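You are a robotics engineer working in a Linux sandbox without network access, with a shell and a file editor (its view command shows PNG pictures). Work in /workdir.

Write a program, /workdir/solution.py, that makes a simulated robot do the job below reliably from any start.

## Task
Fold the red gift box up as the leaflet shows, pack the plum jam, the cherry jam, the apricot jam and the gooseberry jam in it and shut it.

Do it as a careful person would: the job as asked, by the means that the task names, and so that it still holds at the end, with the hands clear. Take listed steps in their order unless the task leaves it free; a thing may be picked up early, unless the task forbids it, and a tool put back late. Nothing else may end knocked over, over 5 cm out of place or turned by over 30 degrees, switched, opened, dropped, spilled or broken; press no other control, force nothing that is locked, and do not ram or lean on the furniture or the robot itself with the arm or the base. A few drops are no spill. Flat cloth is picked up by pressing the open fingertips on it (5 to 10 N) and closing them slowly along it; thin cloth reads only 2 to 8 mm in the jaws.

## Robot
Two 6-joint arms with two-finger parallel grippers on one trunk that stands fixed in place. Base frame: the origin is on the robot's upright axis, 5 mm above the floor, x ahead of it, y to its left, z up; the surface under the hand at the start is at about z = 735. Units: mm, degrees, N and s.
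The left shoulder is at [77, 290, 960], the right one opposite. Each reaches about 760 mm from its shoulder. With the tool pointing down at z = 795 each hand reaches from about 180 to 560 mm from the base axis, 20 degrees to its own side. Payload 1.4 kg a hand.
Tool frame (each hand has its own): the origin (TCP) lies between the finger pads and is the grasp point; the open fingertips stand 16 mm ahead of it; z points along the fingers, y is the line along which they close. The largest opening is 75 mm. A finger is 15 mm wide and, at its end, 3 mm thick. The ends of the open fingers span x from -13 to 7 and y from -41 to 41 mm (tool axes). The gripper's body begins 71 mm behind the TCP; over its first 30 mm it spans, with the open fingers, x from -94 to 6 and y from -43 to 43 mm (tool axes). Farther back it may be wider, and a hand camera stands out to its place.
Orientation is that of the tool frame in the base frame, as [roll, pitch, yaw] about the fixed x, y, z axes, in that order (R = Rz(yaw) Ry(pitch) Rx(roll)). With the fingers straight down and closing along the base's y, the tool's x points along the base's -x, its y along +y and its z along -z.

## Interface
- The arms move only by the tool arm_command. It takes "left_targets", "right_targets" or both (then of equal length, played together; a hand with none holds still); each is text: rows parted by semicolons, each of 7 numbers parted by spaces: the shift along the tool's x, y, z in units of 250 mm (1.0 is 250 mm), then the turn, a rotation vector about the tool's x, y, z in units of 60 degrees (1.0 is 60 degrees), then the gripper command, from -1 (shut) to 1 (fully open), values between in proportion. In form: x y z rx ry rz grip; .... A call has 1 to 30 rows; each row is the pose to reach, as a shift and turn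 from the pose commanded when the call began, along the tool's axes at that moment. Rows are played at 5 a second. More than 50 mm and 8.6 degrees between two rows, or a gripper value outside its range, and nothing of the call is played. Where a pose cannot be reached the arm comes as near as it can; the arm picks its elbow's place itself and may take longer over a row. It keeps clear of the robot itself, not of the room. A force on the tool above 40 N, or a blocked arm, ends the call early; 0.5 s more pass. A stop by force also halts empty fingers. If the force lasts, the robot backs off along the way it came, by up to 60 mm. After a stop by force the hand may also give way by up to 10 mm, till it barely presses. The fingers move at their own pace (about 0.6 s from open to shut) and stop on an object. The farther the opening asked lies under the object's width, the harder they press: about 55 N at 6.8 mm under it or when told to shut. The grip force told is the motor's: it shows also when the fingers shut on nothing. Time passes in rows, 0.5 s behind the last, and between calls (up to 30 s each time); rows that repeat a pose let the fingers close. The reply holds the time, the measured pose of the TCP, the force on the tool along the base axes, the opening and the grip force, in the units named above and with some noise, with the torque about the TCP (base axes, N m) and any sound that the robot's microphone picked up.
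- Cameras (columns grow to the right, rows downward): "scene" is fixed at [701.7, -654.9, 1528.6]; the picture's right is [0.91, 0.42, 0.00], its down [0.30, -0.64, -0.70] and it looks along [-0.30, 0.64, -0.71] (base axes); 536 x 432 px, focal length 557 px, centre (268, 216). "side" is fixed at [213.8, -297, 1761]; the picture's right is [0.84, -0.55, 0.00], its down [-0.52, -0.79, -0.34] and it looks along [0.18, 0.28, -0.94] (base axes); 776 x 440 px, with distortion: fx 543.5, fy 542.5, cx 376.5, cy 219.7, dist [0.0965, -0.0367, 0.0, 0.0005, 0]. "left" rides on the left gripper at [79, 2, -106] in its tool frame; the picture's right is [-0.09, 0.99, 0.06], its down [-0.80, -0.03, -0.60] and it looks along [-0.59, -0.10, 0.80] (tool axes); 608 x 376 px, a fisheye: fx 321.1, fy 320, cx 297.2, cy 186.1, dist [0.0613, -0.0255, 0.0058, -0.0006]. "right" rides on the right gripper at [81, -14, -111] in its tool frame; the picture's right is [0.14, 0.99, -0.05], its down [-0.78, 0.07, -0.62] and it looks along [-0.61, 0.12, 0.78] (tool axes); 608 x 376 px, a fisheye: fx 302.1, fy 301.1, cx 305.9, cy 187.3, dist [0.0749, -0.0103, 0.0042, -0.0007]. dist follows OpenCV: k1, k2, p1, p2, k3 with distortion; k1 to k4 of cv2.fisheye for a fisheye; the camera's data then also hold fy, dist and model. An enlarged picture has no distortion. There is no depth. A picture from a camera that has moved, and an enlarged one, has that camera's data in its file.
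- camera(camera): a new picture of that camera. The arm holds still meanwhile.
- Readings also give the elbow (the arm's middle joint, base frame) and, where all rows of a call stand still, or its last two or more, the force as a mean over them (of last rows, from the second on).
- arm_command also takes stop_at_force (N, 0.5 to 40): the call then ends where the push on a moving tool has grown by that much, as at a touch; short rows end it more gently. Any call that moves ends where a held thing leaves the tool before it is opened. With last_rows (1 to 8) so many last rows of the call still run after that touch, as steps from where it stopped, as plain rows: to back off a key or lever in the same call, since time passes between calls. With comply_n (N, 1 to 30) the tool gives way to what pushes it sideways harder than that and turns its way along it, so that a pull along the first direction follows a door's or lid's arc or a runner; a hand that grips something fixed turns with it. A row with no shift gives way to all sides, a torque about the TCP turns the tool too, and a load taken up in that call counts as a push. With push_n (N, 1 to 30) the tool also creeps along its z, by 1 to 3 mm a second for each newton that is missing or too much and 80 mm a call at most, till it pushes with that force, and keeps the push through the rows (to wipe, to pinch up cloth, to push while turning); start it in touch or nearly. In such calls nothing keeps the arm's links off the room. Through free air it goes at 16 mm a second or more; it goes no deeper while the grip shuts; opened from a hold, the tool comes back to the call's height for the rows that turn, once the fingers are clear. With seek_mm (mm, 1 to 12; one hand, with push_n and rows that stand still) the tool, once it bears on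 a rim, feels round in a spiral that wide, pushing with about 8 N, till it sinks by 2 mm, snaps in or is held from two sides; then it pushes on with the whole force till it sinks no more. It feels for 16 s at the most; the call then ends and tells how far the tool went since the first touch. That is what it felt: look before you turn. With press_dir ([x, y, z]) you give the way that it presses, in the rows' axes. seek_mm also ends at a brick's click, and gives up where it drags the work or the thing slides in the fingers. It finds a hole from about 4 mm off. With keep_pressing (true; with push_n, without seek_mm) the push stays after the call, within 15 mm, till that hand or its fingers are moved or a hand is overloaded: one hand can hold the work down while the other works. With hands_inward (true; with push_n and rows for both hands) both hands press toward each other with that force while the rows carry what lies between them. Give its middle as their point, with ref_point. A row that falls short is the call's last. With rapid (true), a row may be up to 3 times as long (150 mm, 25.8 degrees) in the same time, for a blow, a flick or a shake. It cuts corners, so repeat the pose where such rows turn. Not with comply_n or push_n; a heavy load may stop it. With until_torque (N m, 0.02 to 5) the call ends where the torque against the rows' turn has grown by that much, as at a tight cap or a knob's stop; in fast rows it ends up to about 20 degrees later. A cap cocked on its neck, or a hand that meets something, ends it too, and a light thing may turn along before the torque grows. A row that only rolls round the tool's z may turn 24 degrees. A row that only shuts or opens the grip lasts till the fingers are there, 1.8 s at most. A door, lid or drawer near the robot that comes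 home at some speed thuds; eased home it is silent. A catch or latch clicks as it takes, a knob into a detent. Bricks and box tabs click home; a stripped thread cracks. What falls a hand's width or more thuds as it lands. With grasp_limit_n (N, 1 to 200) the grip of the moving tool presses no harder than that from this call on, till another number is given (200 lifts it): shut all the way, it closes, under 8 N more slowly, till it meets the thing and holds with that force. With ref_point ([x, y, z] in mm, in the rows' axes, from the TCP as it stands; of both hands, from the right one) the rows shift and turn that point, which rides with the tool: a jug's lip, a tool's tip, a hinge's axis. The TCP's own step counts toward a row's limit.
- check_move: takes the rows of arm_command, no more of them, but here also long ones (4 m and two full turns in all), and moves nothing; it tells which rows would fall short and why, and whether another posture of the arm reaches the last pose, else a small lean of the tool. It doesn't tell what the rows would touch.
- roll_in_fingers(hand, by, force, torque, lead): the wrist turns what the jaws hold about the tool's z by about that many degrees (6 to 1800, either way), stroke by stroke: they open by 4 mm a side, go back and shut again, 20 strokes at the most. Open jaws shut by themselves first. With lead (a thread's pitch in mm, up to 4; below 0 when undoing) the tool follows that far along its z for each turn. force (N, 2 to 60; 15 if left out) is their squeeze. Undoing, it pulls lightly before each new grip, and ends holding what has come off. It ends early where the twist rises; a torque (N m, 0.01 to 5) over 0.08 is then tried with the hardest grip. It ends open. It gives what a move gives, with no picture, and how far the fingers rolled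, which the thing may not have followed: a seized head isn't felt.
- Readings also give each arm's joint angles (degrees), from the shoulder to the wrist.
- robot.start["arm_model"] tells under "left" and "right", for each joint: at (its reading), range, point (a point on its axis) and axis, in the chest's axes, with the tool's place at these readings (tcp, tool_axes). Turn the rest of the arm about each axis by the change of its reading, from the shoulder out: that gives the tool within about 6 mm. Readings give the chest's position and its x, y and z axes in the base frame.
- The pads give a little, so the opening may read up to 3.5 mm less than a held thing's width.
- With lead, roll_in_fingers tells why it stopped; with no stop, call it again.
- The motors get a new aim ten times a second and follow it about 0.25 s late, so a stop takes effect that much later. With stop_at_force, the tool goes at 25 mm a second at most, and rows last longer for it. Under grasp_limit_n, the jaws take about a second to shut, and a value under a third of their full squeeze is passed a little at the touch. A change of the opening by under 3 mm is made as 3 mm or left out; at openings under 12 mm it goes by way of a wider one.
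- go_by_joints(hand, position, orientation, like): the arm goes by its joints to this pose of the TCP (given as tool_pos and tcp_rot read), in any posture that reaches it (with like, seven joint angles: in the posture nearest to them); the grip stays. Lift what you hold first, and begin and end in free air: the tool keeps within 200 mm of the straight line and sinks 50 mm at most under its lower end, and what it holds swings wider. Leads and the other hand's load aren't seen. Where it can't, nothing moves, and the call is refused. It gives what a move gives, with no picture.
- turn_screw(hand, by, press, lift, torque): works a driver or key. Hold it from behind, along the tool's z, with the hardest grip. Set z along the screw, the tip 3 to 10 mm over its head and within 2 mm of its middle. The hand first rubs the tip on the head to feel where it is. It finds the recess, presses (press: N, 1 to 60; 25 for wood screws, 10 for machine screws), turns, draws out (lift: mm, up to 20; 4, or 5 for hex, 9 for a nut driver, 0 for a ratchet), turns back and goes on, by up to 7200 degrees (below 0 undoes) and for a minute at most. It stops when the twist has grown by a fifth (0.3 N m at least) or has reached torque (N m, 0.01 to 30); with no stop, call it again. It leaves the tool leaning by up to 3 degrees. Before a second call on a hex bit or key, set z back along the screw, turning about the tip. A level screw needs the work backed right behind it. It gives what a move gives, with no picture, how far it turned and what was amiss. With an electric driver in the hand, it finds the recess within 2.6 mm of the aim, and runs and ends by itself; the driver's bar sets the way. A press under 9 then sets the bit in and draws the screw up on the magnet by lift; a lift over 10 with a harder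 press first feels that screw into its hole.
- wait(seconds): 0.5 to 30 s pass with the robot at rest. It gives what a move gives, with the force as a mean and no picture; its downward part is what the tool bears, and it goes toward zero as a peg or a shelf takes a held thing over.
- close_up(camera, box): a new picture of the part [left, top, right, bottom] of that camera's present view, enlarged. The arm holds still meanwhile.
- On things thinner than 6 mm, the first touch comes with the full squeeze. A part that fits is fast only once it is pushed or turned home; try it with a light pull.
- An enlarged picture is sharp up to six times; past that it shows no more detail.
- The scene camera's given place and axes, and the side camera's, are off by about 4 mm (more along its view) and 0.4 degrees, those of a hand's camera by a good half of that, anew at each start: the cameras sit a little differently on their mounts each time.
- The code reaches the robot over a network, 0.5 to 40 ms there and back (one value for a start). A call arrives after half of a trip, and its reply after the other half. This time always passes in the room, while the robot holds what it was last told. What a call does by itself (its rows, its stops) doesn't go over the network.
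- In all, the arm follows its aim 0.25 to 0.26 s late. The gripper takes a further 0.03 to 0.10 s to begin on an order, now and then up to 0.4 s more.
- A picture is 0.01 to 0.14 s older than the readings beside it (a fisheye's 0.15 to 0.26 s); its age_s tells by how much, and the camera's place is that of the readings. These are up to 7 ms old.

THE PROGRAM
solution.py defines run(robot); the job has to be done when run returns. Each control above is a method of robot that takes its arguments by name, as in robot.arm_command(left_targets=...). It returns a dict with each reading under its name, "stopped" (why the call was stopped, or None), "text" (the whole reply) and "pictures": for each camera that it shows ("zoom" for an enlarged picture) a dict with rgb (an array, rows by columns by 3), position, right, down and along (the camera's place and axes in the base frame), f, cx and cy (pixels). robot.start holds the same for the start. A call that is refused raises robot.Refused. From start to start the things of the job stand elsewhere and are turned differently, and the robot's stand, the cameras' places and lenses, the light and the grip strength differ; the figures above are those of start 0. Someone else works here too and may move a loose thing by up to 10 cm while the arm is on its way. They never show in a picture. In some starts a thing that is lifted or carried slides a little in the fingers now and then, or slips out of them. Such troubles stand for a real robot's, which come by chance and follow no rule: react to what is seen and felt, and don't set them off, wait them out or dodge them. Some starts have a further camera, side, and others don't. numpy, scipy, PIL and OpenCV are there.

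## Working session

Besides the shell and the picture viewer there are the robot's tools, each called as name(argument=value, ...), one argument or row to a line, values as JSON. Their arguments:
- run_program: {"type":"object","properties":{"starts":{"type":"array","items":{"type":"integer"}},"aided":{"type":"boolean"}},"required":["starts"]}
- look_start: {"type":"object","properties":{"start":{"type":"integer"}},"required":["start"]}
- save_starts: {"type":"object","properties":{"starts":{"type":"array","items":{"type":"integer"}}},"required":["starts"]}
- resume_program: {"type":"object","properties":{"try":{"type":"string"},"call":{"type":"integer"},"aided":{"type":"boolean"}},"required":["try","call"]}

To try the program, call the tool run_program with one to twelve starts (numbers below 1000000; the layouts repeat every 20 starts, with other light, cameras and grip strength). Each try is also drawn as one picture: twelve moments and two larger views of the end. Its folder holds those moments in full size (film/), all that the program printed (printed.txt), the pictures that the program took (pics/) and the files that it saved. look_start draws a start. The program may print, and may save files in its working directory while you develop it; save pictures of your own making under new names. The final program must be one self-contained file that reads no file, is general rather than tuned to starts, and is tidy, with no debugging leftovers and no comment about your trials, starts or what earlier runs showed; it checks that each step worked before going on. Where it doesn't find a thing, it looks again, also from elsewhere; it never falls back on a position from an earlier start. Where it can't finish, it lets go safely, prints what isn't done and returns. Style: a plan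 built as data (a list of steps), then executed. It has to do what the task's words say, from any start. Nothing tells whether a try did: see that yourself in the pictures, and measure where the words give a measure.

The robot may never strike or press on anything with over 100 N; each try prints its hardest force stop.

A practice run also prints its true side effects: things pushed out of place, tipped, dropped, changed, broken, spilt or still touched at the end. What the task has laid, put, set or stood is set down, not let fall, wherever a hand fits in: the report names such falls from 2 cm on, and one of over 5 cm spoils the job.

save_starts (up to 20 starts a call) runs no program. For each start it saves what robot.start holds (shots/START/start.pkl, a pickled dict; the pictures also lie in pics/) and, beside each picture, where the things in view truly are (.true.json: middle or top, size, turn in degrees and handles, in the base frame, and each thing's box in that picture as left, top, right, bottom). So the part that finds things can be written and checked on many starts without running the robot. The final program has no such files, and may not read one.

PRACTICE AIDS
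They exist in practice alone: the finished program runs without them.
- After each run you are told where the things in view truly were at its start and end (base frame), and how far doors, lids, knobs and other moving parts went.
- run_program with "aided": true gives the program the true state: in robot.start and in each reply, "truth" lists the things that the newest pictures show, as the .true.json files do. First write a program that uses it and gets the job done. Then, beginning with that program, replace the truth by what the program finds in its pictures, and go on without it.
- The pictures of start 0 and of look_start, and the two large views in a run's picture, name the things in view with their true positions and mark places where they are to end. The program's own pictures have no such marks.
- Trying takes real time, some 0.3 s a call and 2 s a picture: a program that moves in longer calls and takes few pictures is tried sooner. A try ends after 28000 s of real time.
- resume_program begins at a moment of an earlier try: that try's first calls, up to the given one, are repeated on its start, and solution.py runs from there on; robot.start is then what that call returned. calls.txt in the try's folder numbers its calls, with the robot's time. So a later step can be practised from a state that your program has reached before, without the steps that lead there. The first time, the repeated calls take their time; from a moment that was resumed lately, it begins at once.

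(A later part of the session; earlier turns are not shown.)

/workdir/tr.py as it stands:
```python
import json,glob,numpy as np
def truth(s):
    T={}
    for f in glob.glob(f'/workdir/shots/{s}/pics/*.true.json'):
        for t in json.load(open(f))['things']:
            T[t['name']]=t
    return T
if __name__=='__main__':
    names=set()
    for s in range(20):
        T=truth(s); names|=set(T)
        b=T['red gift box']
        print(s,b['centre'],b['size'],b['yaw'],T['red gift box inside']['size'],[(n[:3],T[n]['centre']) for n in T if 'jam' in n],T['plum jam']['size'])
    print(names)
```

```bash
cd /workdir && ls . src dev && wc -l src/*.py dev/harness.py && cat mk.sh && cat src/a_geom.py
```

```text
.:
__pycache__
dev
m.png
m1.png
m2.png
mk.sh
mm.py
mont.py
pics
runs
shots
solution.py
src
start0
tr.py

dev:
an0.py
an1.py
an10.py
an11.py
an12.py
an13.py
an14.py
an15.py
an16.py
an17.py
an18.py
an19.py
an2.py
an20.py
an21.py
an22.py
an23.py
an24.py
an3.py
an4.py
an5.py
an6.py
an7.py
an8.py
an9.py
cm.pkl
e1.py
e2.py
e3.py
e4.py
e5.py
e6.py
env.py
env2.py
harness.py
lib0.py
lib1.py
old_pinch.py
old_twohand.py
poses.pkl
vis0.py
viz.py
x1.py
x2.py
x3.py

src:
a_geom.py
b_vision.py
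c_motion.py
d_watch.py
e_fold.py
  338 src/a_geom.py
  259 src/b_vision.py
  279 src/c_motion.py
   40 src/d_watch.py
  118 src/e_fold.py
   59 dev/harness.py
 1093 total
if [ -z "$1" ]; then cat src/*.py > solution.py; else cat src/[a-y]_*.py dev/harness.py dev/$1.py > solution.py; fi
python3 -m py_compile solution.py
"""Fold the gift box up, pack the four jams in it and shut it.

Lengths are in mm, angles in degrees and forces in N. The box frame has its origin in the
middle of the box's floor; u points to the left side, v to the front wall and z up.
"""
import itertools
from collections import namedtuple
from contextlib import suppress

import cv2
import numpy as np
from scipy.ndimage import map_coordinates
from scipy.spatial.transform import Rotation

# ---------------------------------------------------------------- geometry

X, Y, Z = np.eye(3)
NONE = np.zeros(3)
DOWN = np.diag([-1.0, 1.0, -1.0])
HANDS = ("left", "right")


def sind(angle):
    return np.sin(np.radians(angle))


def cosd(angle):
    return np.cos(np.radians(angle))


def atan2d(y, x):
    return np.degrees(np.arctan2(y, x))


def wrap(angle):
    return (angle + 180) % 360 - 180


def norm(vectors):
    return np.linalg.norm(vectors, axis=-1)


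def unit(vectors):
    return vectors / (norm(vectors)[..., None] + 1e-12)


def turn(axis, angle):
    return cv2.Rodrigues(np.asarray(axis, float) * np.radians(angle))[0]


def rotvec(rotation):
    return Rotation.from_matrix(rotation).as_rotvec(degrees=True)


def pointing(yaw, tilt=0, toward=0):
    """A tool that points down, its camera looking along `yaw`, its fingers tilted `toward`."""
    return turn([sind(toward), -cosd(toward), 0], tilt) @ turn(Z, yaw) @ DOWN


def closing(along):
    """A tool that points down and closes along a level direction."""
    return np.column_stack([np.cross(Z, along), along, -Z])


def leaning(toward, angle):
    """The turn that leans the body of an upright tool toward a level direction."""
    return turn(np.cross(Z, toward), angle)


def twist(axis, point):
    """The motion of one degree about a line, as (shift of the origin, turn)."""
    return np.radians(np.r_[np.cross(point, axis), axis])


def free_moves(axes, point):
    return [np.r_[axis, NONE] for axis in axes.T] + [twist(axis, point) for axis in axes.T]


class Camera:
    """The lens and the place of the camera that took a picture."""

    def __init__(self, picture):
        self.place = np.array(picture["position"], float)
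        self.axes = np.array([picture["right"], picture["down"], picture["along"]], float).T
        self.focal = np.array([picture["f"], picture.get("fy", picture["f"])], float)
        self.centre = np.array([picture["cx"], picture["cy"]], float) - 0.5
        self.dist = None if picture.get("dist") is None else np.array(picture["dist"], float)
        self.fisheye = picture.get("model") == "fisheye"
        self.size = np.array(picture["rgb"].shape[1::-1])

    def project(self, points):
        x, y, z = np.moveaxis((np.asarray(points) - self.place) @ self.axes, -1, 0)
        if self.fisheye:
            radius = np.hypot(x, y) + 1e-9
            angle = np.minimum(np.arctan2(radius, z), 1.5)
            scale = angle * np.polyval(np.r_[self.dist[::-1], 1], angle**2) / radius
            a, b = x * scale, y * scale
        else:
            a, b = x / np.maximum(z, 1), y / np.maximum(z, 1)
            if self.dist is not None:
                k1, k2, p1, p2, k3 = self.dist
                r2 = np.minimum(a * a + b * b, 1)
                scale = 1 + r2 * (k1 + r2 * (k2 + r2 * k3))
                a, b = (a * scale + 2 * p1 * a * b + p2 * (r2 + 2 * a * a),
                        b * scale + p1 * (r2 + 2 * b * b) + 2 * p2 * a * b)
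        return np.stack([a, b], -1) * self.focal + self.centre

    def rays(self, pixels):
        flat = ((np.asarray(pixels, float) - self.centre) / self.focal).reshape(-1, 1, 2)
        if self.dist is not None:
            undistort = cv2.fisheye.undistortPoints if self.fisheye else cv2.undistortPoints
            flat = undistort(flat, np.eye(3), self.dist)
        rays = unit(np.c_[flat[:, 0], np.ones(len(flat))]) @ self.axes.T
        return rays.reshape(np.shape(pixels)[:-1] + (3,))


# ---------------------------------------------------------------- the arms

SHELF = np.array([[-160.0, -425, 800], [160, 425, 860]])  # the slab that carries both arms
MAST = np.array([[-20.0, 0, z, 45] for z in range(880, 1700, 50)])
JOINTS = [0, 1, 3, 4, 5, 6]
STIFFNESS = np.array([80, 80, 80, 10, 10, 10.0])  # N m per radian
FRICTION_LAG = np.array([0.27, 0.28, 0.28, 0.62, 0.72, 0.72])
LOAD_LAG = np.array([0.095, 0.095, 0.095, 0.25, 0.25, 0.25])  # per N m on the motor
UPPER_ARM, FOREARM, WRIST_DROP = 264.0, np.array([245.0, 0, 60]), 74.0
WRIST = np.array([-44.0, 0, -166.3])  # where the last two axes meet, in the tool frame
LINK_MASS = np.array([1.2, 0.85, 0.46, 0.35, 0.7])
TIP = np.array([0, 0, 16.0])
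OPEN = 75.0
# Balls (x, y, z, radius) that cover a finger, the gripper's body and the wrist motor.
FINGER_BALLS = np.array([[1, 1, 11, 5], [-3, 2, 0, 7], [-9, 3, -12, 10], [-3, 9, -28, 11],
                         [-28, 5, -32, 11], [-6, 16, -48, 15], [-62, 10, -52, 14]], float)
BODY_BALLS = np.array([[-14, 30, -72, 22], [-14, -30, -72, 22], [-80, 32, -70, 22],
                       [-80, -32, -70, 22], [-44, 0, -112, 36], [40, 0, -112, 12],
                       [89, 0, -116, 22], [-40, 0, -174, 38]], float)
MOTOR_BALLS = np.array([[68, 0, 0, 35], [64, 0, 26, 34], [10, 0, 68, 48]], float)
FINGER_HULL = np.array([[7, 0, 16], [-4, 0, 16], [7, 2, 16], [7, 8, -10], [7, 29, -48], [7, 29, -60],
                        [7, 0, -60], [-45, 0, -30], [-97, 0, -48], [-97, 29, -52]], float)

Frames = namedtuple("Frames", "tcp tool axes points wrist")


class Arm:
    """The kinematics of one arm; joint angles are taken as for the left one."""

    def __init__(self, hand, start):
        model = start["arm_model"][hand]
        self.hand = hand
        self.foot = np.r_[model["point"][0][:2], start["chest position"][2]]
        sign = 1 if hand == "left" else -1
        self.signs = np.array([sign, 1, 1, 1, sign, sign])
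        limits = np.array([self.angles(ends) for ends in np.array(model["range"]).T])
        self.low, self.high = limits.min(0), limits.max(0)

    def angles(self, reading):
        middle = np.array([0, 0, 90, 90, 90, 0.0])
        return (np.asarray(reading, float)[JOINTS] - middle) * self.signs

    def forward(self, q):
        swing = turn(Z, -q[0])
        upper, fore, wrist = (swing @ turn(Y, pitch) for pitch in np.cumsum(q[1:4]))
        shoulder = self.foot + 20 * swing[:, 0]
        elbow = shoulder + UPPER_ARM * upper[:, 2]
        knuckle = elbow + fore @ FOREARM
        centre = knuckle - WRIST_DROP * wrist[:, 2]
        tool = wrist @ turn(X, q[4]) @ turn(Z, q[5]) @ DOWN
        across = swing[:, 1]
        axes = np.array([-Z, across, across, across, wrist[:, 0], -tool[:, 2]])
        points = np.array([self.foot, shoulder, elbow, knuckle, centre, centre])
        return Frames(centre - tool @ WRIST, tool, axes, points, wrist)

    def inverse(self, tcp, tool):
        """Joint angles for a pose; they lie outside the limits where it can't be reached."""
        centre = tcp + tool @ WRIST - self.foot
        swing = atan2d(centre[1], centre[0])
        m = turn(Z, -swing) @ tool @ DOWN
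        pitch = atan2d(m[0, 2], m[2, 2])
        out = np.hypot(*centre[:2]) - 20 + WRIST_DROP * sind(pitch)
        up = centre[2] + WRIST_DROP * cosd(pitch)
        span, fore = np.hypot(out, up), norm(FOREARM)
        lift, bend = np.degrees(np.arccos(np.clip(
            [(UPPER_ARM**2 + span**2 - fore**2) / (2 * UPPER_ARM * span),
             (span**2 - UPPER_ARM**2 - fore**2) / (2 * UPPER_ARM * fore)], -1, 1)))
        shoulder = atan2d(out, up) - lift
        elbow = bend - atan2d(FOREARM[0], FOREARM[2])
        return np.array([-swing, shoulder, elbow, pitch - shoulder - elbow,
                         np.degrees(np.arcsin(-m[1, 2])), atan2d(m[1, 0], m[1, 1])])

    def rows(self, start, end):
        """The fewest even steps between two postures of which each fits into a row."""
        for count in itertools.count(int(abs(end - start).max() / 9) + 1):
            postures = np.linspace(start, end, count + 1)
            frames = [self.forward(q) for q in postures]
            if all(norm(b.tcp - a.tcp) < 40 and norm(rotvec(b.tool @ a.tool.T)) < 8
                   for a, b in zip(frames, frames[1:])):
                return postures[1:]

    def slack(self, q):
        """How far the joints stay from their limits and from a stretched elbow."""
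        return min(np.min(q - self.low), np.min(self.high - q), q[2] + 62)

    def weight_torque(self, q):
        frames = self.forward(q)
        _, shoulder, elbow, knuckle, centre, _ = frames.points
        masses = np.array([(shoulder + elbow) / 2, (elbow + knuckle) / 2, centre + 60 * frames.wrist[:, 0],
                           centre, centre + frames.tool @ [10, 0, 75]])
        first = [0, 0, 1, 2, 3, 4]
        arms = [LINK_MASS[k:] @ (masses[k:] - point) for k, point in zip(first, frames.points)]
        return np.sum(np.cross(arms, -0.00981 * Z) * frames.axes, 1)

    def levers(self, q, at=TIP):
        """Rows that turn a force at a point of the tool into joint torques (N m)."""
        frames = self.forward(q)
        return np.cross(frames.axes, frames.tcp + frames.tool @ at - frames.points) / 1000


def arm_balls(frames, gap):
    """Balls that cover an arm; those of the fingers come first."""
    finger = FINGER_BALLS + [0, gap / 2, 0, 0]
    hand = np.vstack([finger, finger * [1, -1, 1, 1], BODY_BALLS])
    _, shoulder, elbow, knuckle, centre, _ = frames.points
    links = np.vstack([np.linspace(knuckle, elbow, 6)[1:], np.linspace(elbow, shoulder, 6)[1:]])
    return np.vstack([np.c_[hand[:, :3] @ frames.tool.T + frames.tcp, hand[:, 3]],
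                      np.c_[MOTOR_BALLS[:, :3] @ frames.wrist.T + centre, MOTOR_BALLS[:, 3]],
                      np.c_[links, [42, 44, 50, 62, 55, 48, 48, 48, 48, 55]]])


def gap_between(balls, others):
    if not len(others):
        return np.inf
    return np.min(norm(balls[:, None, :3] - others[:, :3]) - balls[:, None, 3] - others[:, 3])


def gap_to_shelf(balls):
    outside = np.maximum(SHELF[0] - balls[:, :3], balls[:, :3] - SHELF[1])
    return np.min(norm(np.maximum(outside, 0)) + np.minimum(outside.max(1), 0) - balls[:, 3])


# ---------------------------------------------------------------- the box

HALF_CARD = 1.5
# A panel hinges on its parent along the line through `pivot`; flat, it reaches out along `out`.
Panel = namedtuple("Panel", "parent pivot out outline")


def mirrored(half):
    return half + [(-u, v) for u, v in reversed(half)]


def make_panels():
    panels = {
        "floor": Panel(None, NONE, X, mirrored([(91.5, -76.6), (91.5, 76.5)])),
        "front": Panel("floor", 76.5 * Y, Y, mirrored([(93.2, 76.5), (93.2, 127.6)])),
        "top": Panel("front", 127.6 * Y, Y, mirrored([(89.2, 127.6), (89.2, 134.2)])),
        "inner": Panel("top", 134.2 * Y, Y, mirrored([(89, 134.2), (86, 183.8), (67, 183.8), (65, 186.7),
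                                                      (35, 186.7), (33, 183.8)])),
        "back": Panel("floor", -76.6 * Y, -Y, mirrored([(91.7, -127.8), (91.7, -76.6)])),
        "lid": Panel("back", -127.8 * Y, -Y, mirrored([(88, -270.7), (88, -127.8)])),
        "flap": Panel("lid", -270.7 * Y, -Y, mirrored([(70.5, -314.3), (82.3, -270.7)])),
    }
    side = [(91.5, -74), (142.8, -74), (142.8, 74), (91.5, 74)]
    ear = [(95, 73.2), (141, 73.2), (141, 114), (131, 132.7), (95, 132.7)]
    wing = [(87, -264.8), (129.7, -248.7), (129.7, -181.5), (118.5, -160), (112, -150), (104, -141.5),
            (94, -135.7), (87, -134.5)]
    for name, s in (("left", 1), ("right", -1)):
        def placed(outline, t=1):
            return [(s * u, t * v) for u, v in outline][::s * t]
        panels[f"{name} side"] = Panel("floor", 91.5 * s * X, s * X, placed(side))
        panels[f"{name} front ear"] = Panel(f"{name} side", 73.2 * Y, Y, placed(ear))
        panels[f"{name} back ear"] = Panel(f"{name} side", -73.2 * Y, -Y, placed(ear, -1))
        panels[f"{name} wing"] = Panel("lid", 87 * s * X, s * X, placed(wing))
    return panels


def rim_points(panel, spacing=4.0):
    """Points along a flat panel's outline, with the outward direction at each."""
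    corners = np.c_[panel.outline, np.zeros(len(panel.outline))]
    points, outward = [], []
    for a, b in zip(corners, np.roll(corners, -1, 0)):
        count = int(norm(b - a) / spacing)
        points += [a + (b - a) * (k + 0.5) / count for k in range(count)]
        outward += [np.cross(unit(b - a), Z)] * count
    return np.array(points), np.array(outward)


def face_points(panel, spacing=12.0):
    outline = np.array(panel.outline, np.float32)
    grid = itertools.product(*(np.linspace(a + 3, b - 3, max(1, round((b - a) / spacing)))
                               for a, b in zip(outline.min(0), outline.max(0))))
    return np.array([(u, v, 0) for u, v in grid if cv2.pointPolygonTest(outline, (u, v), True) > 2])


PANELS = make_panels()
HINGES = list(PANELS)[1:]
RIMS = {name: rim_points(panel) for name, panel in PANELS.items()}
FACES = {name: face_points(panel) for name, panel in PANELS.items()}


def lineage(name):
    """The hinges between the floor and a panel."""
    return [] if name == "floor" else lineage(PANELS[name].parent) + [name]


class Box:
    """The box at one place with its hinges at given angles."""

    def __init__(self, place, yaw, angles):
        self.place, self.yaw, self.angles = np.array(place, float), float(yaw), dict(angles)
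        self.axes = turn(Z, yaw)
        self.frames = {"floor": (self.axes, self.place)}
        for name in HINGES:
            panel = PANELS[name]
            axes, origin = self.frames[panel.parent]
            bent = axes @ turn((panel.out[1], -panel.out[0], 0), self.angles[name])
            self.frames[name] = (bent, origin + (axes - bent) @ panel.pivot)

    def bent(self, angles):
        return Box(self.place, self.yaw, {**self.angles, **angles})

    def at(self, u, v, z):
        return self.place + self.axes @ [u, v, z]

    def local(self, points):
        return (points - self.place) @ self.axes

    def on(self, name, flat):
        """Where points of the flat blank lie now."""
        axes, origin = self.frames[name]
        return np.asarray(flat, float) @ axes.T + origin

    def hinge(self, name):
        panel = PANELS[name]
        return self.frames[name][0] @ np.cross(panel.out, Z), self.on(name, panel.pivot)

    def cloud(self, names=PANELS):
        return np.vstack([self.on(name, FACES[name]) for name in names])
```

```bash
cd /workdir && cat src/c_motion.py
```

```text
# ---------------------------------------------------------------- moving

def other(hand):
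    return HANDS[hand == "left"]


class Trouble(Exception):
    """A step didn't go as planned."""


class NoRoom(Trouble):
    """An arm can't get where it is needed."""


class Aim(namedtuple("Aim", "point tool gap finger force", defaults=(0, 0, NONE))):
    """Where a fingertip (finger -1 or 1; 0 is between both) is to be, and how hard it pushes."""

    @property
    def offset(self):
        return TIP + Y * self.finger * self.gap / 2

    @property
    def tcp(self):
        return self.point - self.tool @ self.offset

    def but(self, **changes):
        return self._replace(**changes)

    def by(self, finger):
        return self.but(finger=finger, point=self.tcp + self.tool @ self.but(finger=finger).offset)

    def shifted(self, shift):
        return self.but(point=self.point + shift, force=NONE)

    def backed(self, distance):
        return self.shifted(-distance * self.tool[:, 2])

    def steps_to(self, end, stride):
        start = self.by(end.finger)
        spin = rotvec(end.tool @ start.tool.T)
        count = max(norm(end.point - start.point) / stride, norm(spin) / min(stride, 6),
                    norm(end.force - start.force) / 5, abs(end.gap - start.gap) / 15, 1)
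        return [Aim(start.point + f * (end.point - start.point), turn(spin, f) @ start.tool,
                    start.gap + f * (end.gap - start.gap), end.finger, start.force + f * (end.force - start.force))
                for f in np.linspace(0, 1, int(np.ceil(count)) + 1)[1:]]


class Hand:
    """What one hand was last told."""

    def __init__(self, arm, start):
        self.told = arm.angles(start[arm.hand + "_joint angles"])
        frames = arm.forward(self.told)
        self.aim = Aim(frames.tcp + frames.tool @ TIP, frames.tool, OPEN)
        self.drift = np.zeros(6)
        self.trim = np.zeros(6)
        self.known = False


class Rig:
    """The robot, moved in true coordinates with its errors, friction and softness made up for."""

    def __init__(self, robot):
        self.robot, self.reading = robot, dict(robot.start)
        self.fixed = {name: picture for name, picture in robot.start["pictures"].items() if name not in HANDS}
        self.arms = {hand: Arm(hand, robot.start) for hand in HANDS}
        self.hands = {hand: Hand(self.arms[hand], robot.start) for hand in HANDS}
        self.world = World(self.arms, table=739)
        self.obstacles = np.zeros((0, 4))

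    def call(self, control, **arguments):
        reply = getattr(self.robot, control)(**arguments)
        self.reading.update(reply)
        return reply

    def wait(self, seconds):
        self.call("wait", seconds=seconds)

    def joints(self, hand):
        return self.arms[hand].angles(self.reading[hand + "_joint angles"])

    def gap(self, hand):
        return max(0.0, float(self.reading[hand + "_finger_gap"]))

    def where(self, hand, finger=0):
        frames = self.world.frames(hand, self.joints(hand))
        return Aim(frames.tcp + frames.tool @ TIP, frames.tool, self.gap(hand)).by(finger)

    def solve(self, hand, aim):
        return self.world.joints_for(hand, aim.tcp, aim.tool)

    def balls(self, hand, q, gap):
        return arm_balls(self.world.frames(hand, q), gap)

    def mate_balls(self, hand, aim=None):
        mate = other(hand)
        q, gap = (self.joints(mate), self.gap(mate)) if aim is None else (self.solve(mate, aim), aim.gap)
        return arm_balls(self.arms[mate].forward(q), gap)

    def allowance(self, hand, q, gap, mate):
        """How far a posture is from being refused; a degree short of a joint's limit counts as 2 mm."""
        balls = arm_balls(self.arms[hand].forward(q), gap)
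        return min(2 * self.arms[hand].slack(q) - 4, gap_to_shelf(balls) - 16,
                   gap_between(balls, mate) - 10, gap_between(balls, MAST))

    def room_at(self, hand, q, gap, mate):
        balls = self.balls(hand, q, gap)
        body = balls[2 * len(FINGER_BALLS):]
        return min(self.allowance(hand, q, gap, mate), gap_to_shelf(balls) - 6,
                   gap_between(balls, self.obstacles), np.min(body[:, 2] - body[:, 3]) - self.world.mean[2])

    def room(self, hand, aims, beside=None):
        """The least spare room at some aims, with the other hand where it is or `beside`."""
        least, mate = np.inf, self.mate_balls(hand, beside)
        for aim in aims:
            q = self.solve(hand, aim)
            least = min(least, self.room_at(hand, q, aim.gap, mate))
            if aim.force.any():
                least = min(least, q[2] + 48, self.allowance(hand, q + self.give(hand, q, aim), aim.gap, mate))
            if least < -15:
                break
        return least

    def give(self, hand, q, aim):
        """How far the joints have to be told beyond a posture for the hand to push as aimed."""
        return np.degrees(self.arms[hand].levers(q, aim.offset) @ aim.force / STIFFNESS)

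    def lag(self, hand, q, aim):
        arm = self.arms[hand]
        return FRICTION_LAG + LOAD_LAG * abs(arm.levers(q, aim.offset) @ aim.force - arm.weight_torque(q))

    def play(self, hand, postures, **options):
        """Run the arm through (joint angles, opening) pairs, a row each unless they lie too far apart."""
        arm, state, rows = self.arms[hand], self.hands[hand], []
        last = state.told
        for q, gap in postures:
            q = np.clip(q, arm.low + 0.5, arm.high - 0.5)
            rows += [(between, gap) for between in arm.rows(last, q)]
            last = q
        for first in range(0, len(rows), 30):
            origin, text = arm.forward(state.told), []
            for q, gap in rows[first:first + 30]:
                frames = arm.forward(q)
                row = np.r_[(frames.tcp - origin.tcp) @ origin.tool / 250, rotvec(origin.tool.T @ frames.tool) / 60,
                            np.clip(2 * gap / OPEN - 1, -1, 1)]
                text.append(" ".join(f"{value:.6f}" for value in row))
            reply = self.call("arm_command", **{hand + "_targets": "; ".join(text)}, **options)
            state.told = q
            if reply["stopped"] or "out of reach" in reply["text"]:
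                state.told, state.aim, state.known = self.joints(hand), self.where(hand), False
                state.trim = np.zeros(6)
                raise Trouble(f"the {hand} arm stopped: {reply['stopped'] or 'out of reach'}")

    def posture(self, hand, aim, before):
        """What to tell the joints for an aim, and where they should then be."""
        state, q = self.hands[hand], self.solve(hand, aim)
        state.drift = np.clip(state.drift + (q - before) / 0.15, -1, 1)
        return q + self.lag(hand, q, aim) * state.drift + self.give(hand, q, aim) + state.trim, q

    def move(self, hand, *aims, stride=15, rest=1, jaws=None, **options):
        """Go straight through the aims; `jaws` is an opening to ask for in place of theirs."""
        state, rows = self.hands[hand], []
        q = self.solve(hand, state.aim)
        for aim in aims:
            for step in state.aim.steps_to(aim, stride):
                told, q = self.posture(hand, step, q)
                rows.append((told, step.gap if jaws is None else jaws))
            state.aim = aim
        self.play(hand, rows + rows[-1:] * rest, **options)

    def settle(self, hand, ways=np.eye(3), within=1.8, jaws=None):
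        """Ease out what friction and swing have left of the last move, along the ways that matter."""
        state = self.hands[hand]
        for _ in range(4):
            now, goal = self.joints(hand), self.solve(hand, state.aim)
            if norm(np.atleast_2d(ways) @ (self.where(hand).tcp - state.aim.tcp)) < within:
                break
            off = abs(goal - now) > 0.4 * FRICTION_LAG
            state.drift = np.where(off, np.sign(goal - now), state.drift / 2)
            lag = self.lag(hand, goal, state.aim) * state.drift
            ramp = np.linspace(now + 0.8 * lag, np.where(off, goal + 1.15 * lag, now + lag), 3)
            self.play(hand, [(q, state.aim.gap if jaws is None else jaws) for q in ramp])

    def shove(self, hand, *aims, stride=6, most=6, **options):
        """Follow the aims against a load of up to `most`, leaning in as far as the hand falls behind."""
        state = self.hands[hand]
        limit = np.degrees(most * np.array([0.45, 0.45, 0.4, 0.27, 0.2, 0.06]) / STIFFNESS)
        for aim in aims:
            for step in state.aim.steps_to(aim, stride):
                self.move(hand, step, stride=2 * stride, rest=0, **options)
                behind = self.solve(hand, step) - self.joints(hand)
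                state.trim = np.clip(state.trim + 0.6 * behind, -limit, limit)

    def relax(self, hand, **options):
        """Stop pushing and stay where the hand is."""
        state = self.hands[hand]
        state.trim, state.drift = np.zeros(6), np.zeros(6)
        state.aim = self.where(hand, state.aim.finger).by(0).but(gap=state.aim.gap)
        self.move(hand, state.aim, **options)

    def free_way(self, hand, postures, gap):
        """The least spare room along a way through postures, the card included."""
        card = np.c_[self.world.box.cloud(), np.full(sum(map(len, FACES.values())), 6)]
        way = np.vstack([np.linspace(a, b, int(abs(a - b).max() / 8) + 3)[1:] for a, b in zip(postures, postures[1:])])
        mate = self.mate_balls(hand)
        return min(min(self.room_at(hand, q, gap, mate), gap_between(self.balls(hand, q, gap), card)) for q in way[:-1])

    def travel(self, hand, aim, **options):
        """Go through free air to an aim, by a detour if the direct way is blocked."""
        state = self.hands[hand]
        if not state.known:
            self.regain(hand)
        start, end, gap = self.solve(hand, state.aim), self.solve(hand, aim), max(aim.gap, state.aim.gap)
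        lifts = [np.array([side, -lift, lift / 4, 0, 0, 0]) for side in (0, -15 * self.arms[hand].signs[0])
                 for lift in (8, 16, 28)]
        ways = [[start, end]] + [[start, start + lift, end + lift, end] for lift in lifts]
        ways += [[start, start + lift, self.solve(hand, self.parked(hand)), end + lift, end] for lift in lifts[:2]]
        rated = []
        for way in ways:
            rated.append((self.free_way(hand, way, gap), way))
            if rated[-1][0] > 6:
                break
        room, way = max(rated, key=lambda pair: pair[0])
        if room < -6:
            raise NoRoom(f"no free way for the {hand} arm")
        jaws = options.pop("jaws", aim.gap)
        state.aim = aim
        told, _ = self.posture(hand, aim, way[-2])
        self.play(hand, [(q, jaws) for q in way[1:-1] + [told] * 2], **options)

    def regain(self, hand):
        """Make the commanded pose known again by giving one outright."""
        state, arm = self.hands[hand], self.arms[hand]
        state.told = np.clip(self.joints(hand), arm.low + 3, arm.high - 3)
        frames = arm.forward(state.told)
        angles = Rotation.from_matrix(frames.tool).as_euler("xyz", degrees=True)
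        self.call("go_by_joints", hand=hand, position=frames.tcp.tolist(), orientation=angles.tolist())
        state.aim, state.known = self.where(hand), True

    def parked(self, hand):
        side = self.arms[hand].signs[0]
        return Aim(np.array([300, 440 * side, 950.0]), pointing(25 * side, 10, 25 * side))

    def park(self, *hands):
        for hand in hands:
            if norm(self.hands[hand].aim.point - self.parked(hand).point) > 1 or not self.hands[hand].known:
                self.travel(hand, self.parked(hand))

    def bearing(self, hand, point):
        reach = point - self.arms[hand].foot
        return atan2d(reach[1], reach[0])

    def snap(self, source, around=None):
        """A new view; of a fixed camera, the part that holds the given points."""
        if around is None:
            picture = self.call("camera", camera=source)["pictures"][source]
        else:
            camera = Camera(self.fixed[source])
            pixels = camera.project(around)
            half = np.max(np.ptp(pixels, axis=0) / camera.size) * camera.size / 2 + 28
            middle = np.clip((pixels.min(0) + pixels.max(0)) / 2, 20, camera.size - 20)
            part = np.clip([middle - half, middle + half], 0, camera.size).ravel()
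            picture = self.call("close_up", camera=source, box=[int(edge) for edge in part])["pictures"]["zoom"]
        return View(source, picture, {hand: self.joints(hand) for hand in HANDS}, {hand: self.gap(hand) for hand in HANDS})

    def peer(self, hand, target, yaw, tilt, toward, height):
        """Take a hand camera's picture of a target; the angles count from the arm's own bearing."""
        bearing = self.bearing(hand, target)
        for lean, share in itertools.product((0, 10, 20, 30), (1, 0.7, 0.3)):
            tool = (turn([sind(bearing), -cosd(bearing), 0], lean)
                    @ pointing(bearing + share * yaw, tilt, bearing + share * toward))
            aim = Aim(target - tool @ [-25, 0, height], tool)
            if self.room(hand, [aim]) > 5:
                self.travel(hand, aim)
                self.wait(1)
                return self.snap(hand)
        raise NoRoom(f"the {hand} camera can't be brought into view")
```

```bash
cd /workdir && cat src/e_fold.py dev/harness.py dev/x2.py dev/env2.py
```

```text
# ---------------------------------------------------------------- folding

WALL = 51.3
SPAN = 69.0  # between the pinning fingertip and the edge that the other one pinches
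PIN, SQUEEZE = 28.0, 15.0
ROLLS = (-3, -3, 0, 4, 8, 12, 16, 20, 24, 28, 28)

# A way to work on the card: `hand` goes through `aims` while the other hand, if any, rests at `hold`.
Way = namedtuple("Way", "hand aims hold style", defaults=(None, None))


def pins(box, hand, spots, press, gap=50):
    """Aims that press both fingertips on flat card."""
    home = Y if hand == "left" else -Y
    for lean, (u, v), yaw in itertools.product((25, 10), spots, (0, 30, -30, 60, -60)):
        back = turn(Z, yaw) @ box.axes @ home
        yield Aim(box.at(u, v, HALF_CARD + 1), leaning(back, lean) @ closing(np.cross(Z, back)), gap, 0, -press * Z)


class Pinch(namedtuple("Pinch", "anchor out finger pitch")):
    """One fingertip pins the card at `anchor`; the other, farther `out`, lifts an edge as the hand rolls."""

    def aim(self, roll, gap=OPEN):
        tool = leaning(-self.out, roll) @ turn(self.out, self.pitch) @ closing(-self.finger * self.out)
        return Aim(self.anchor, tool, gap, self.finger, -PIN * (Z + 0.22 * self.out))


def pinch_ways(anchor, out, rolls):
    for pitch, along, hand, finger in itertools.product((0, 10, -10, 20, -20), (0, 25, -25, 50, -50), HANDS, (1, -1)):
        pinch = Pinch(anchor + along * np.cross(Z, out), out, finger, pitch)
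        first = pinch.aim(rolls[0])
        yield Way(hand, [pinch.aim(rolls[-1], 20), first, first.shifted(60 * Z), pinch.aim(rolls[-1])], style=pinch)


class Folder(Watcher):
    """The robot, folding card."""

    def choose(self, ways, holds=None):
        """The first way with ample room, or else the roomiest; `holds` gives the other hand's choices."""
        most, best, rests = 0, None, {}
        for way in ways:
            mate = other(way.hand)
            alone = self.room(way.hand, way.aims, self.parked(mate))
            if alone <= most:
                continue
            if holds and mate not in rests:
                rests[mate] = [(self.room(mate, [hold, hold.shifted(60 * Z)], self.parked(way.hand)), hold)
                               for hold in holds(mate)]
            for room, hold in rests.get(mate, [(alone, None)]):
                if hold and room > most:
                    room = min(room, self.room(way.hand, way.aims[::-1], hold))
                if room > most:
                    most, best = room, way._replace(hold=hold)
                if most > 6:
                    return best
        if not best:
            raise NoRoom("the arms have no room for it")
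        return best

    def pin(self, hand, aim):
        self.travel(hand, aim.shifted(70 * Z))
        self.move(hand, aim.shifted(6 * Z), rest=0)
        self.move(hand, aim.shifted(NONE), aim, stride=4, rest=0)

    def unpin(self, hand):
        aim = self.hands[hand].aim
        self.move(hand, aim.shifted(3 * Z), aim.shifted(70 * Z), rest=0)

    def sweep(self, hand, aims, **options):
        """Push along the aims, leaning in as the hand falls behind; return how many were reached."""
        extra = 0
        for count, aim in enumerate(aims):
            ahead = unit(aim.point - self.hands[hand].aim.by(aim.finger).point)
            self.move(hand, aim.but(force=aim.force + extra * ahead), stride=5, rest=0, **options)
            miss = aim.point - self.where(hand, aim.finger).point
            self.trace(f"{miss @ ahead:.0f}/{extra:.1f}", hand)
            if norm(miss) > 20:
                return count
            extra = np.clip(extra + 0.15 * miss @ ahead, -4, 8)
        return len(aims)

    def pinch(self, way, rolls, done):
        """Roll about the pinned fingertip while the jaws squeeze the edge, until `done(roll, gap)`."""
        hand, pinch = way.hand, way.style
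        first = pinch.aim(rolls[0])
        self.park(other(hand))
        self.travel(hand, first.shifted(75 * Z), grasp_limit_n=200)
        self.move(hand, first.shifted(7 * Z), rest=0)
        self.settle(hand, pinch.out)
        self.move(hand, first.shifted(NONE), first, stride=4, rest=0)
        for roll in rolls:
            self.move(hand, pinch.aim(roll, min(self.gap(hand), SPAN)), rest=0, jaws=0, grasp_limit_n=SQUEEZE)
            self.trace(f"{roll:.0f}f{self.reading[hand + '_finger_force']:.0f}F{norm(self.reading[hand + '_wrist_force']):.0f}", hand)
            if done(roll, self.gap(hand)):
                break

    def let_go(self, hand):
        aim = self.hands[hand].aim.but(gap=OPEN)
        self.move(hand, aim.but(force=aim.force / 2), rest=0, grasp_limit_n=200)
        self.move(hand, aim.shifted(3 * Z), aim.backed(25).shifted(55 * Z), rest=0)

    def raise_side(self, name):
        """Work a side up in strokes, the last so far over that it springs back to upright."""
        for _ in range(7):
            self.look(name)
            box, angle = self.world.box, self.world[name]
            if angle > 81:
                return
            out = box.axes @ PANELS[name].out
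            inset = min(SPAN - WALL * cosd(angle) - HALF_CARD * sind(angle), 36)
            way = self.choose(pinch_ways(box.at(0, 0, HALF_CARD) + (91.5 - inset) * out, out, ROLLS))
            self.pinch(way, ROLLS, lambda roll, gap: gap < 45 and angle < 10)
            if inset > 30:
                self.wait(15)
                self.trace("held", way.hand)
            self.let_go(way.hand)
        raise Trouble(f"the {name} doesn't stay up")

# ---- dev harness
import pickle,time,os
np.set_printoptions(suppress=True,precision=1,linewidth=200)
TN={'front':'front wall','top':'wall top','inner':'inner wall','back':'back wall','lid':'lid','flap':'lid flap','left wing':'left lid wing','right wing':'right lid wing'}
AB={n:(''.join(w[0] for w in n.split()).upper() if ' ' in n else n) for n in HINGES}
class Spy:
    def __init__(s,robot,n=0):
        s.r=robot; s.start=robot.start; s.Refused=robot.Refused; s.n=n; s.T={}; s.note(robot.start); s.k=0
    def note(s,r):
        for t in r.get('truth',[]): s.T[t['name']]=t
    def __getattr__(s,k):
        f=getattr(s.r,k)
        def g(**kw):
            s.n+=1; r=f(**kw); s.note(r)
            if 'out of reach' in r['text']: print([l for l in r['text'].split('\n') if 'reach' in l][0][-110:])
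            for l in r['text'].split('\n'):
                if 'sound' in l or 'click' in l or 'thud' in l: print('  ~',l[:80])
            return r
        return g
    def box(s):
        b=s.T['red gift box']
        return Box(b['centre'],wrap(b['yaw']-180),{n:s.T.get('red gift box '+TN.get(n,n),{'now':0})['now'] for n in HINGES})
def plain(o):
    if isinstance(o,Aim): return ('Aim',tuple(o))
    if isinstance(o,dict): return {k:plain(v) for k,v in o.items()}
    return o
def unplain(o):
    if isinstance(o,tuple) and len(o)==2 and isinstance(o[0],str) and o[0]=='Aim': return Aim(*o[1])
    if isinstance(o,dict): return {k:unplain(v) for k,v in o.items()}
    return o
def checkpoint(g,name):
    d={k:v for k,v in g.__dict__.items() if k not in('robot','arms','hands','world','views')}
    d['reading']={k:v for k,v in d['reading'].items() if k not in('pictures','truth')}
    pickle.dump(dict(n=g.robot.n,g=plain(d),hands={h:plain(v.__dict__) for h,v in g.hands.items()},mean=g.world.mean,cov=g.world.cov,T=g.robot.T),open(f'ck{g.robot.n}.pkl','wb')); print(f'[ck {g.robot.n} {name}]')
def restore(cls,robot,path):
    if not path: return cls(Spy(robot))
    d=pickle.load(open('/workdir/runs/%s/ck%d.pkl'%path,'rb')); g=cls(Spy(robot,d['n'])); g.__dict__.update(unplain(d['g'])); g.robot.T={**d['T'],**g.robot.T}
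    for h in HANDS: g.hands[h].__dict__.update(unplain(d['hands'][h]))
    g.world.mean,g.world.cov=d['mean'].copy(),d['cov']; return g
def show(g,tag,h=None,end='\n'):
    s=g.robot
    if not s.T: return
    b=s.box(); old=s.__dict__.get('old',{}); tl=s.T['red gift box']['tilt']
    new={'box':'%d,%d,%d'%(b.place[0],b.place[1],b.yaw)+(' tilt%d'%tl if tl else ''),**{AB[n]:'%d'%round(v) for n,v in b.angles.items()}}; s.old=new
    t=' '.join(f'{k}={v}' for k,v in new.items() if old.get(k,'0')!=v)
    if h: a=g.where(h,g.hands[h].aim.finger); t+=' %s(%d,%d,%d g%d)'%(h[0],*b.local(a.point).round(),round(a.gap))
    print(tag,t,end=end)
def cheat(g,names=HINGES,pose=True):
    b=g.robot.box(); w=g.world
    if pose:
        for i,v in((0,b.place[0]),(1,b.place[1]),(3,b.yaw)): w.forget(i,v+g.__dict__.get('bias',np.zeros(4))[i],1)
    for n in names: w.forget(w.slot[n],b.angles[n],.5)
def shoot(g,src,around=None):
    v=g.snap(src,around); cv2.imwrite('s%02d.png'%g.robot.k,v.picture['rgb'][...,::-1]); g.robot.k+=1
def dumpviews(vs,name,**kw):
    pickle.dump(dict(views=[(v.source,v.picture,v.joints,v.gaps) for v in vs],**kw),open(name+'.pkl','wb'))
class J(globals().get('Job') or globals().get('Packer') or Folder):
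    def trace(s,tag,h=None): show(s,'%s:'%(round(tag) if not isinstance(tag,str) else tag),h,end='|')
    def look(s,*a,**k): cheat(s); show(s,'\nlook')
def run(robot):
    g=restore(J,robot,('028_start16',46)); w=g.world
    for name in('right side','left side'): g.raise_side(name); checkpoint(g,name)
import sys,glob,pickle,time; sys.path.insert(0,'/workdir')
for f in sorted(glob.glob('/workdir/src/[a-y]_*.py')): exec(compile(open(f).read(),f,'exec'))
np.set_printoptions(suppress=True,precision=1,linewidth=200)
from tr import truth
SAVED=list(range(20))+list(range(20,420,21))
def shot(s): return pickle.load(open(f'/workdir/shots/{s}/start.pkl','rb'))
exec(open('/workdir/dev/viz.py').read())

class Fake:
    def __init__(s,n=16): s.start=shot(n)
def offline(cls,n=16):
    g=cls(Fake(n)); g.world.mean[2]=736.
    for h in HANDS:
        q=g.solve(h,g.parked(h)); r=np.zeros(7); r[JOINTS]=q*g.arms[h].signs+[0,0,90,90,90,0]; g.reading[h+'_joint angles']=r
    return g
FLAT={n:0 for n in HINGES}
def why(g,h,aims,other=None):
    for a in aims:
      q0=g.solve(h,a)
      for q in([q0,q0+g.give(h,q0,a)] if a.force.any() else [q0]):
        r=arm_balls(g.arms[h].forward(q),a.gap); body=r[14:]; m=HANDS[h=='left']
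        o=arm_balls(g.arms[m].forward(g.solve(m,other) if other else g.joints(m)),other.gap if other else 0)
        print(h[0],q.round(),'slack %d shelf %d mate %d table %d'%(g.arms[h].slack(q),gap_to_shelf(r),gap_between(r,o),np.min(body[:,2]-body[:,3])-736))
```

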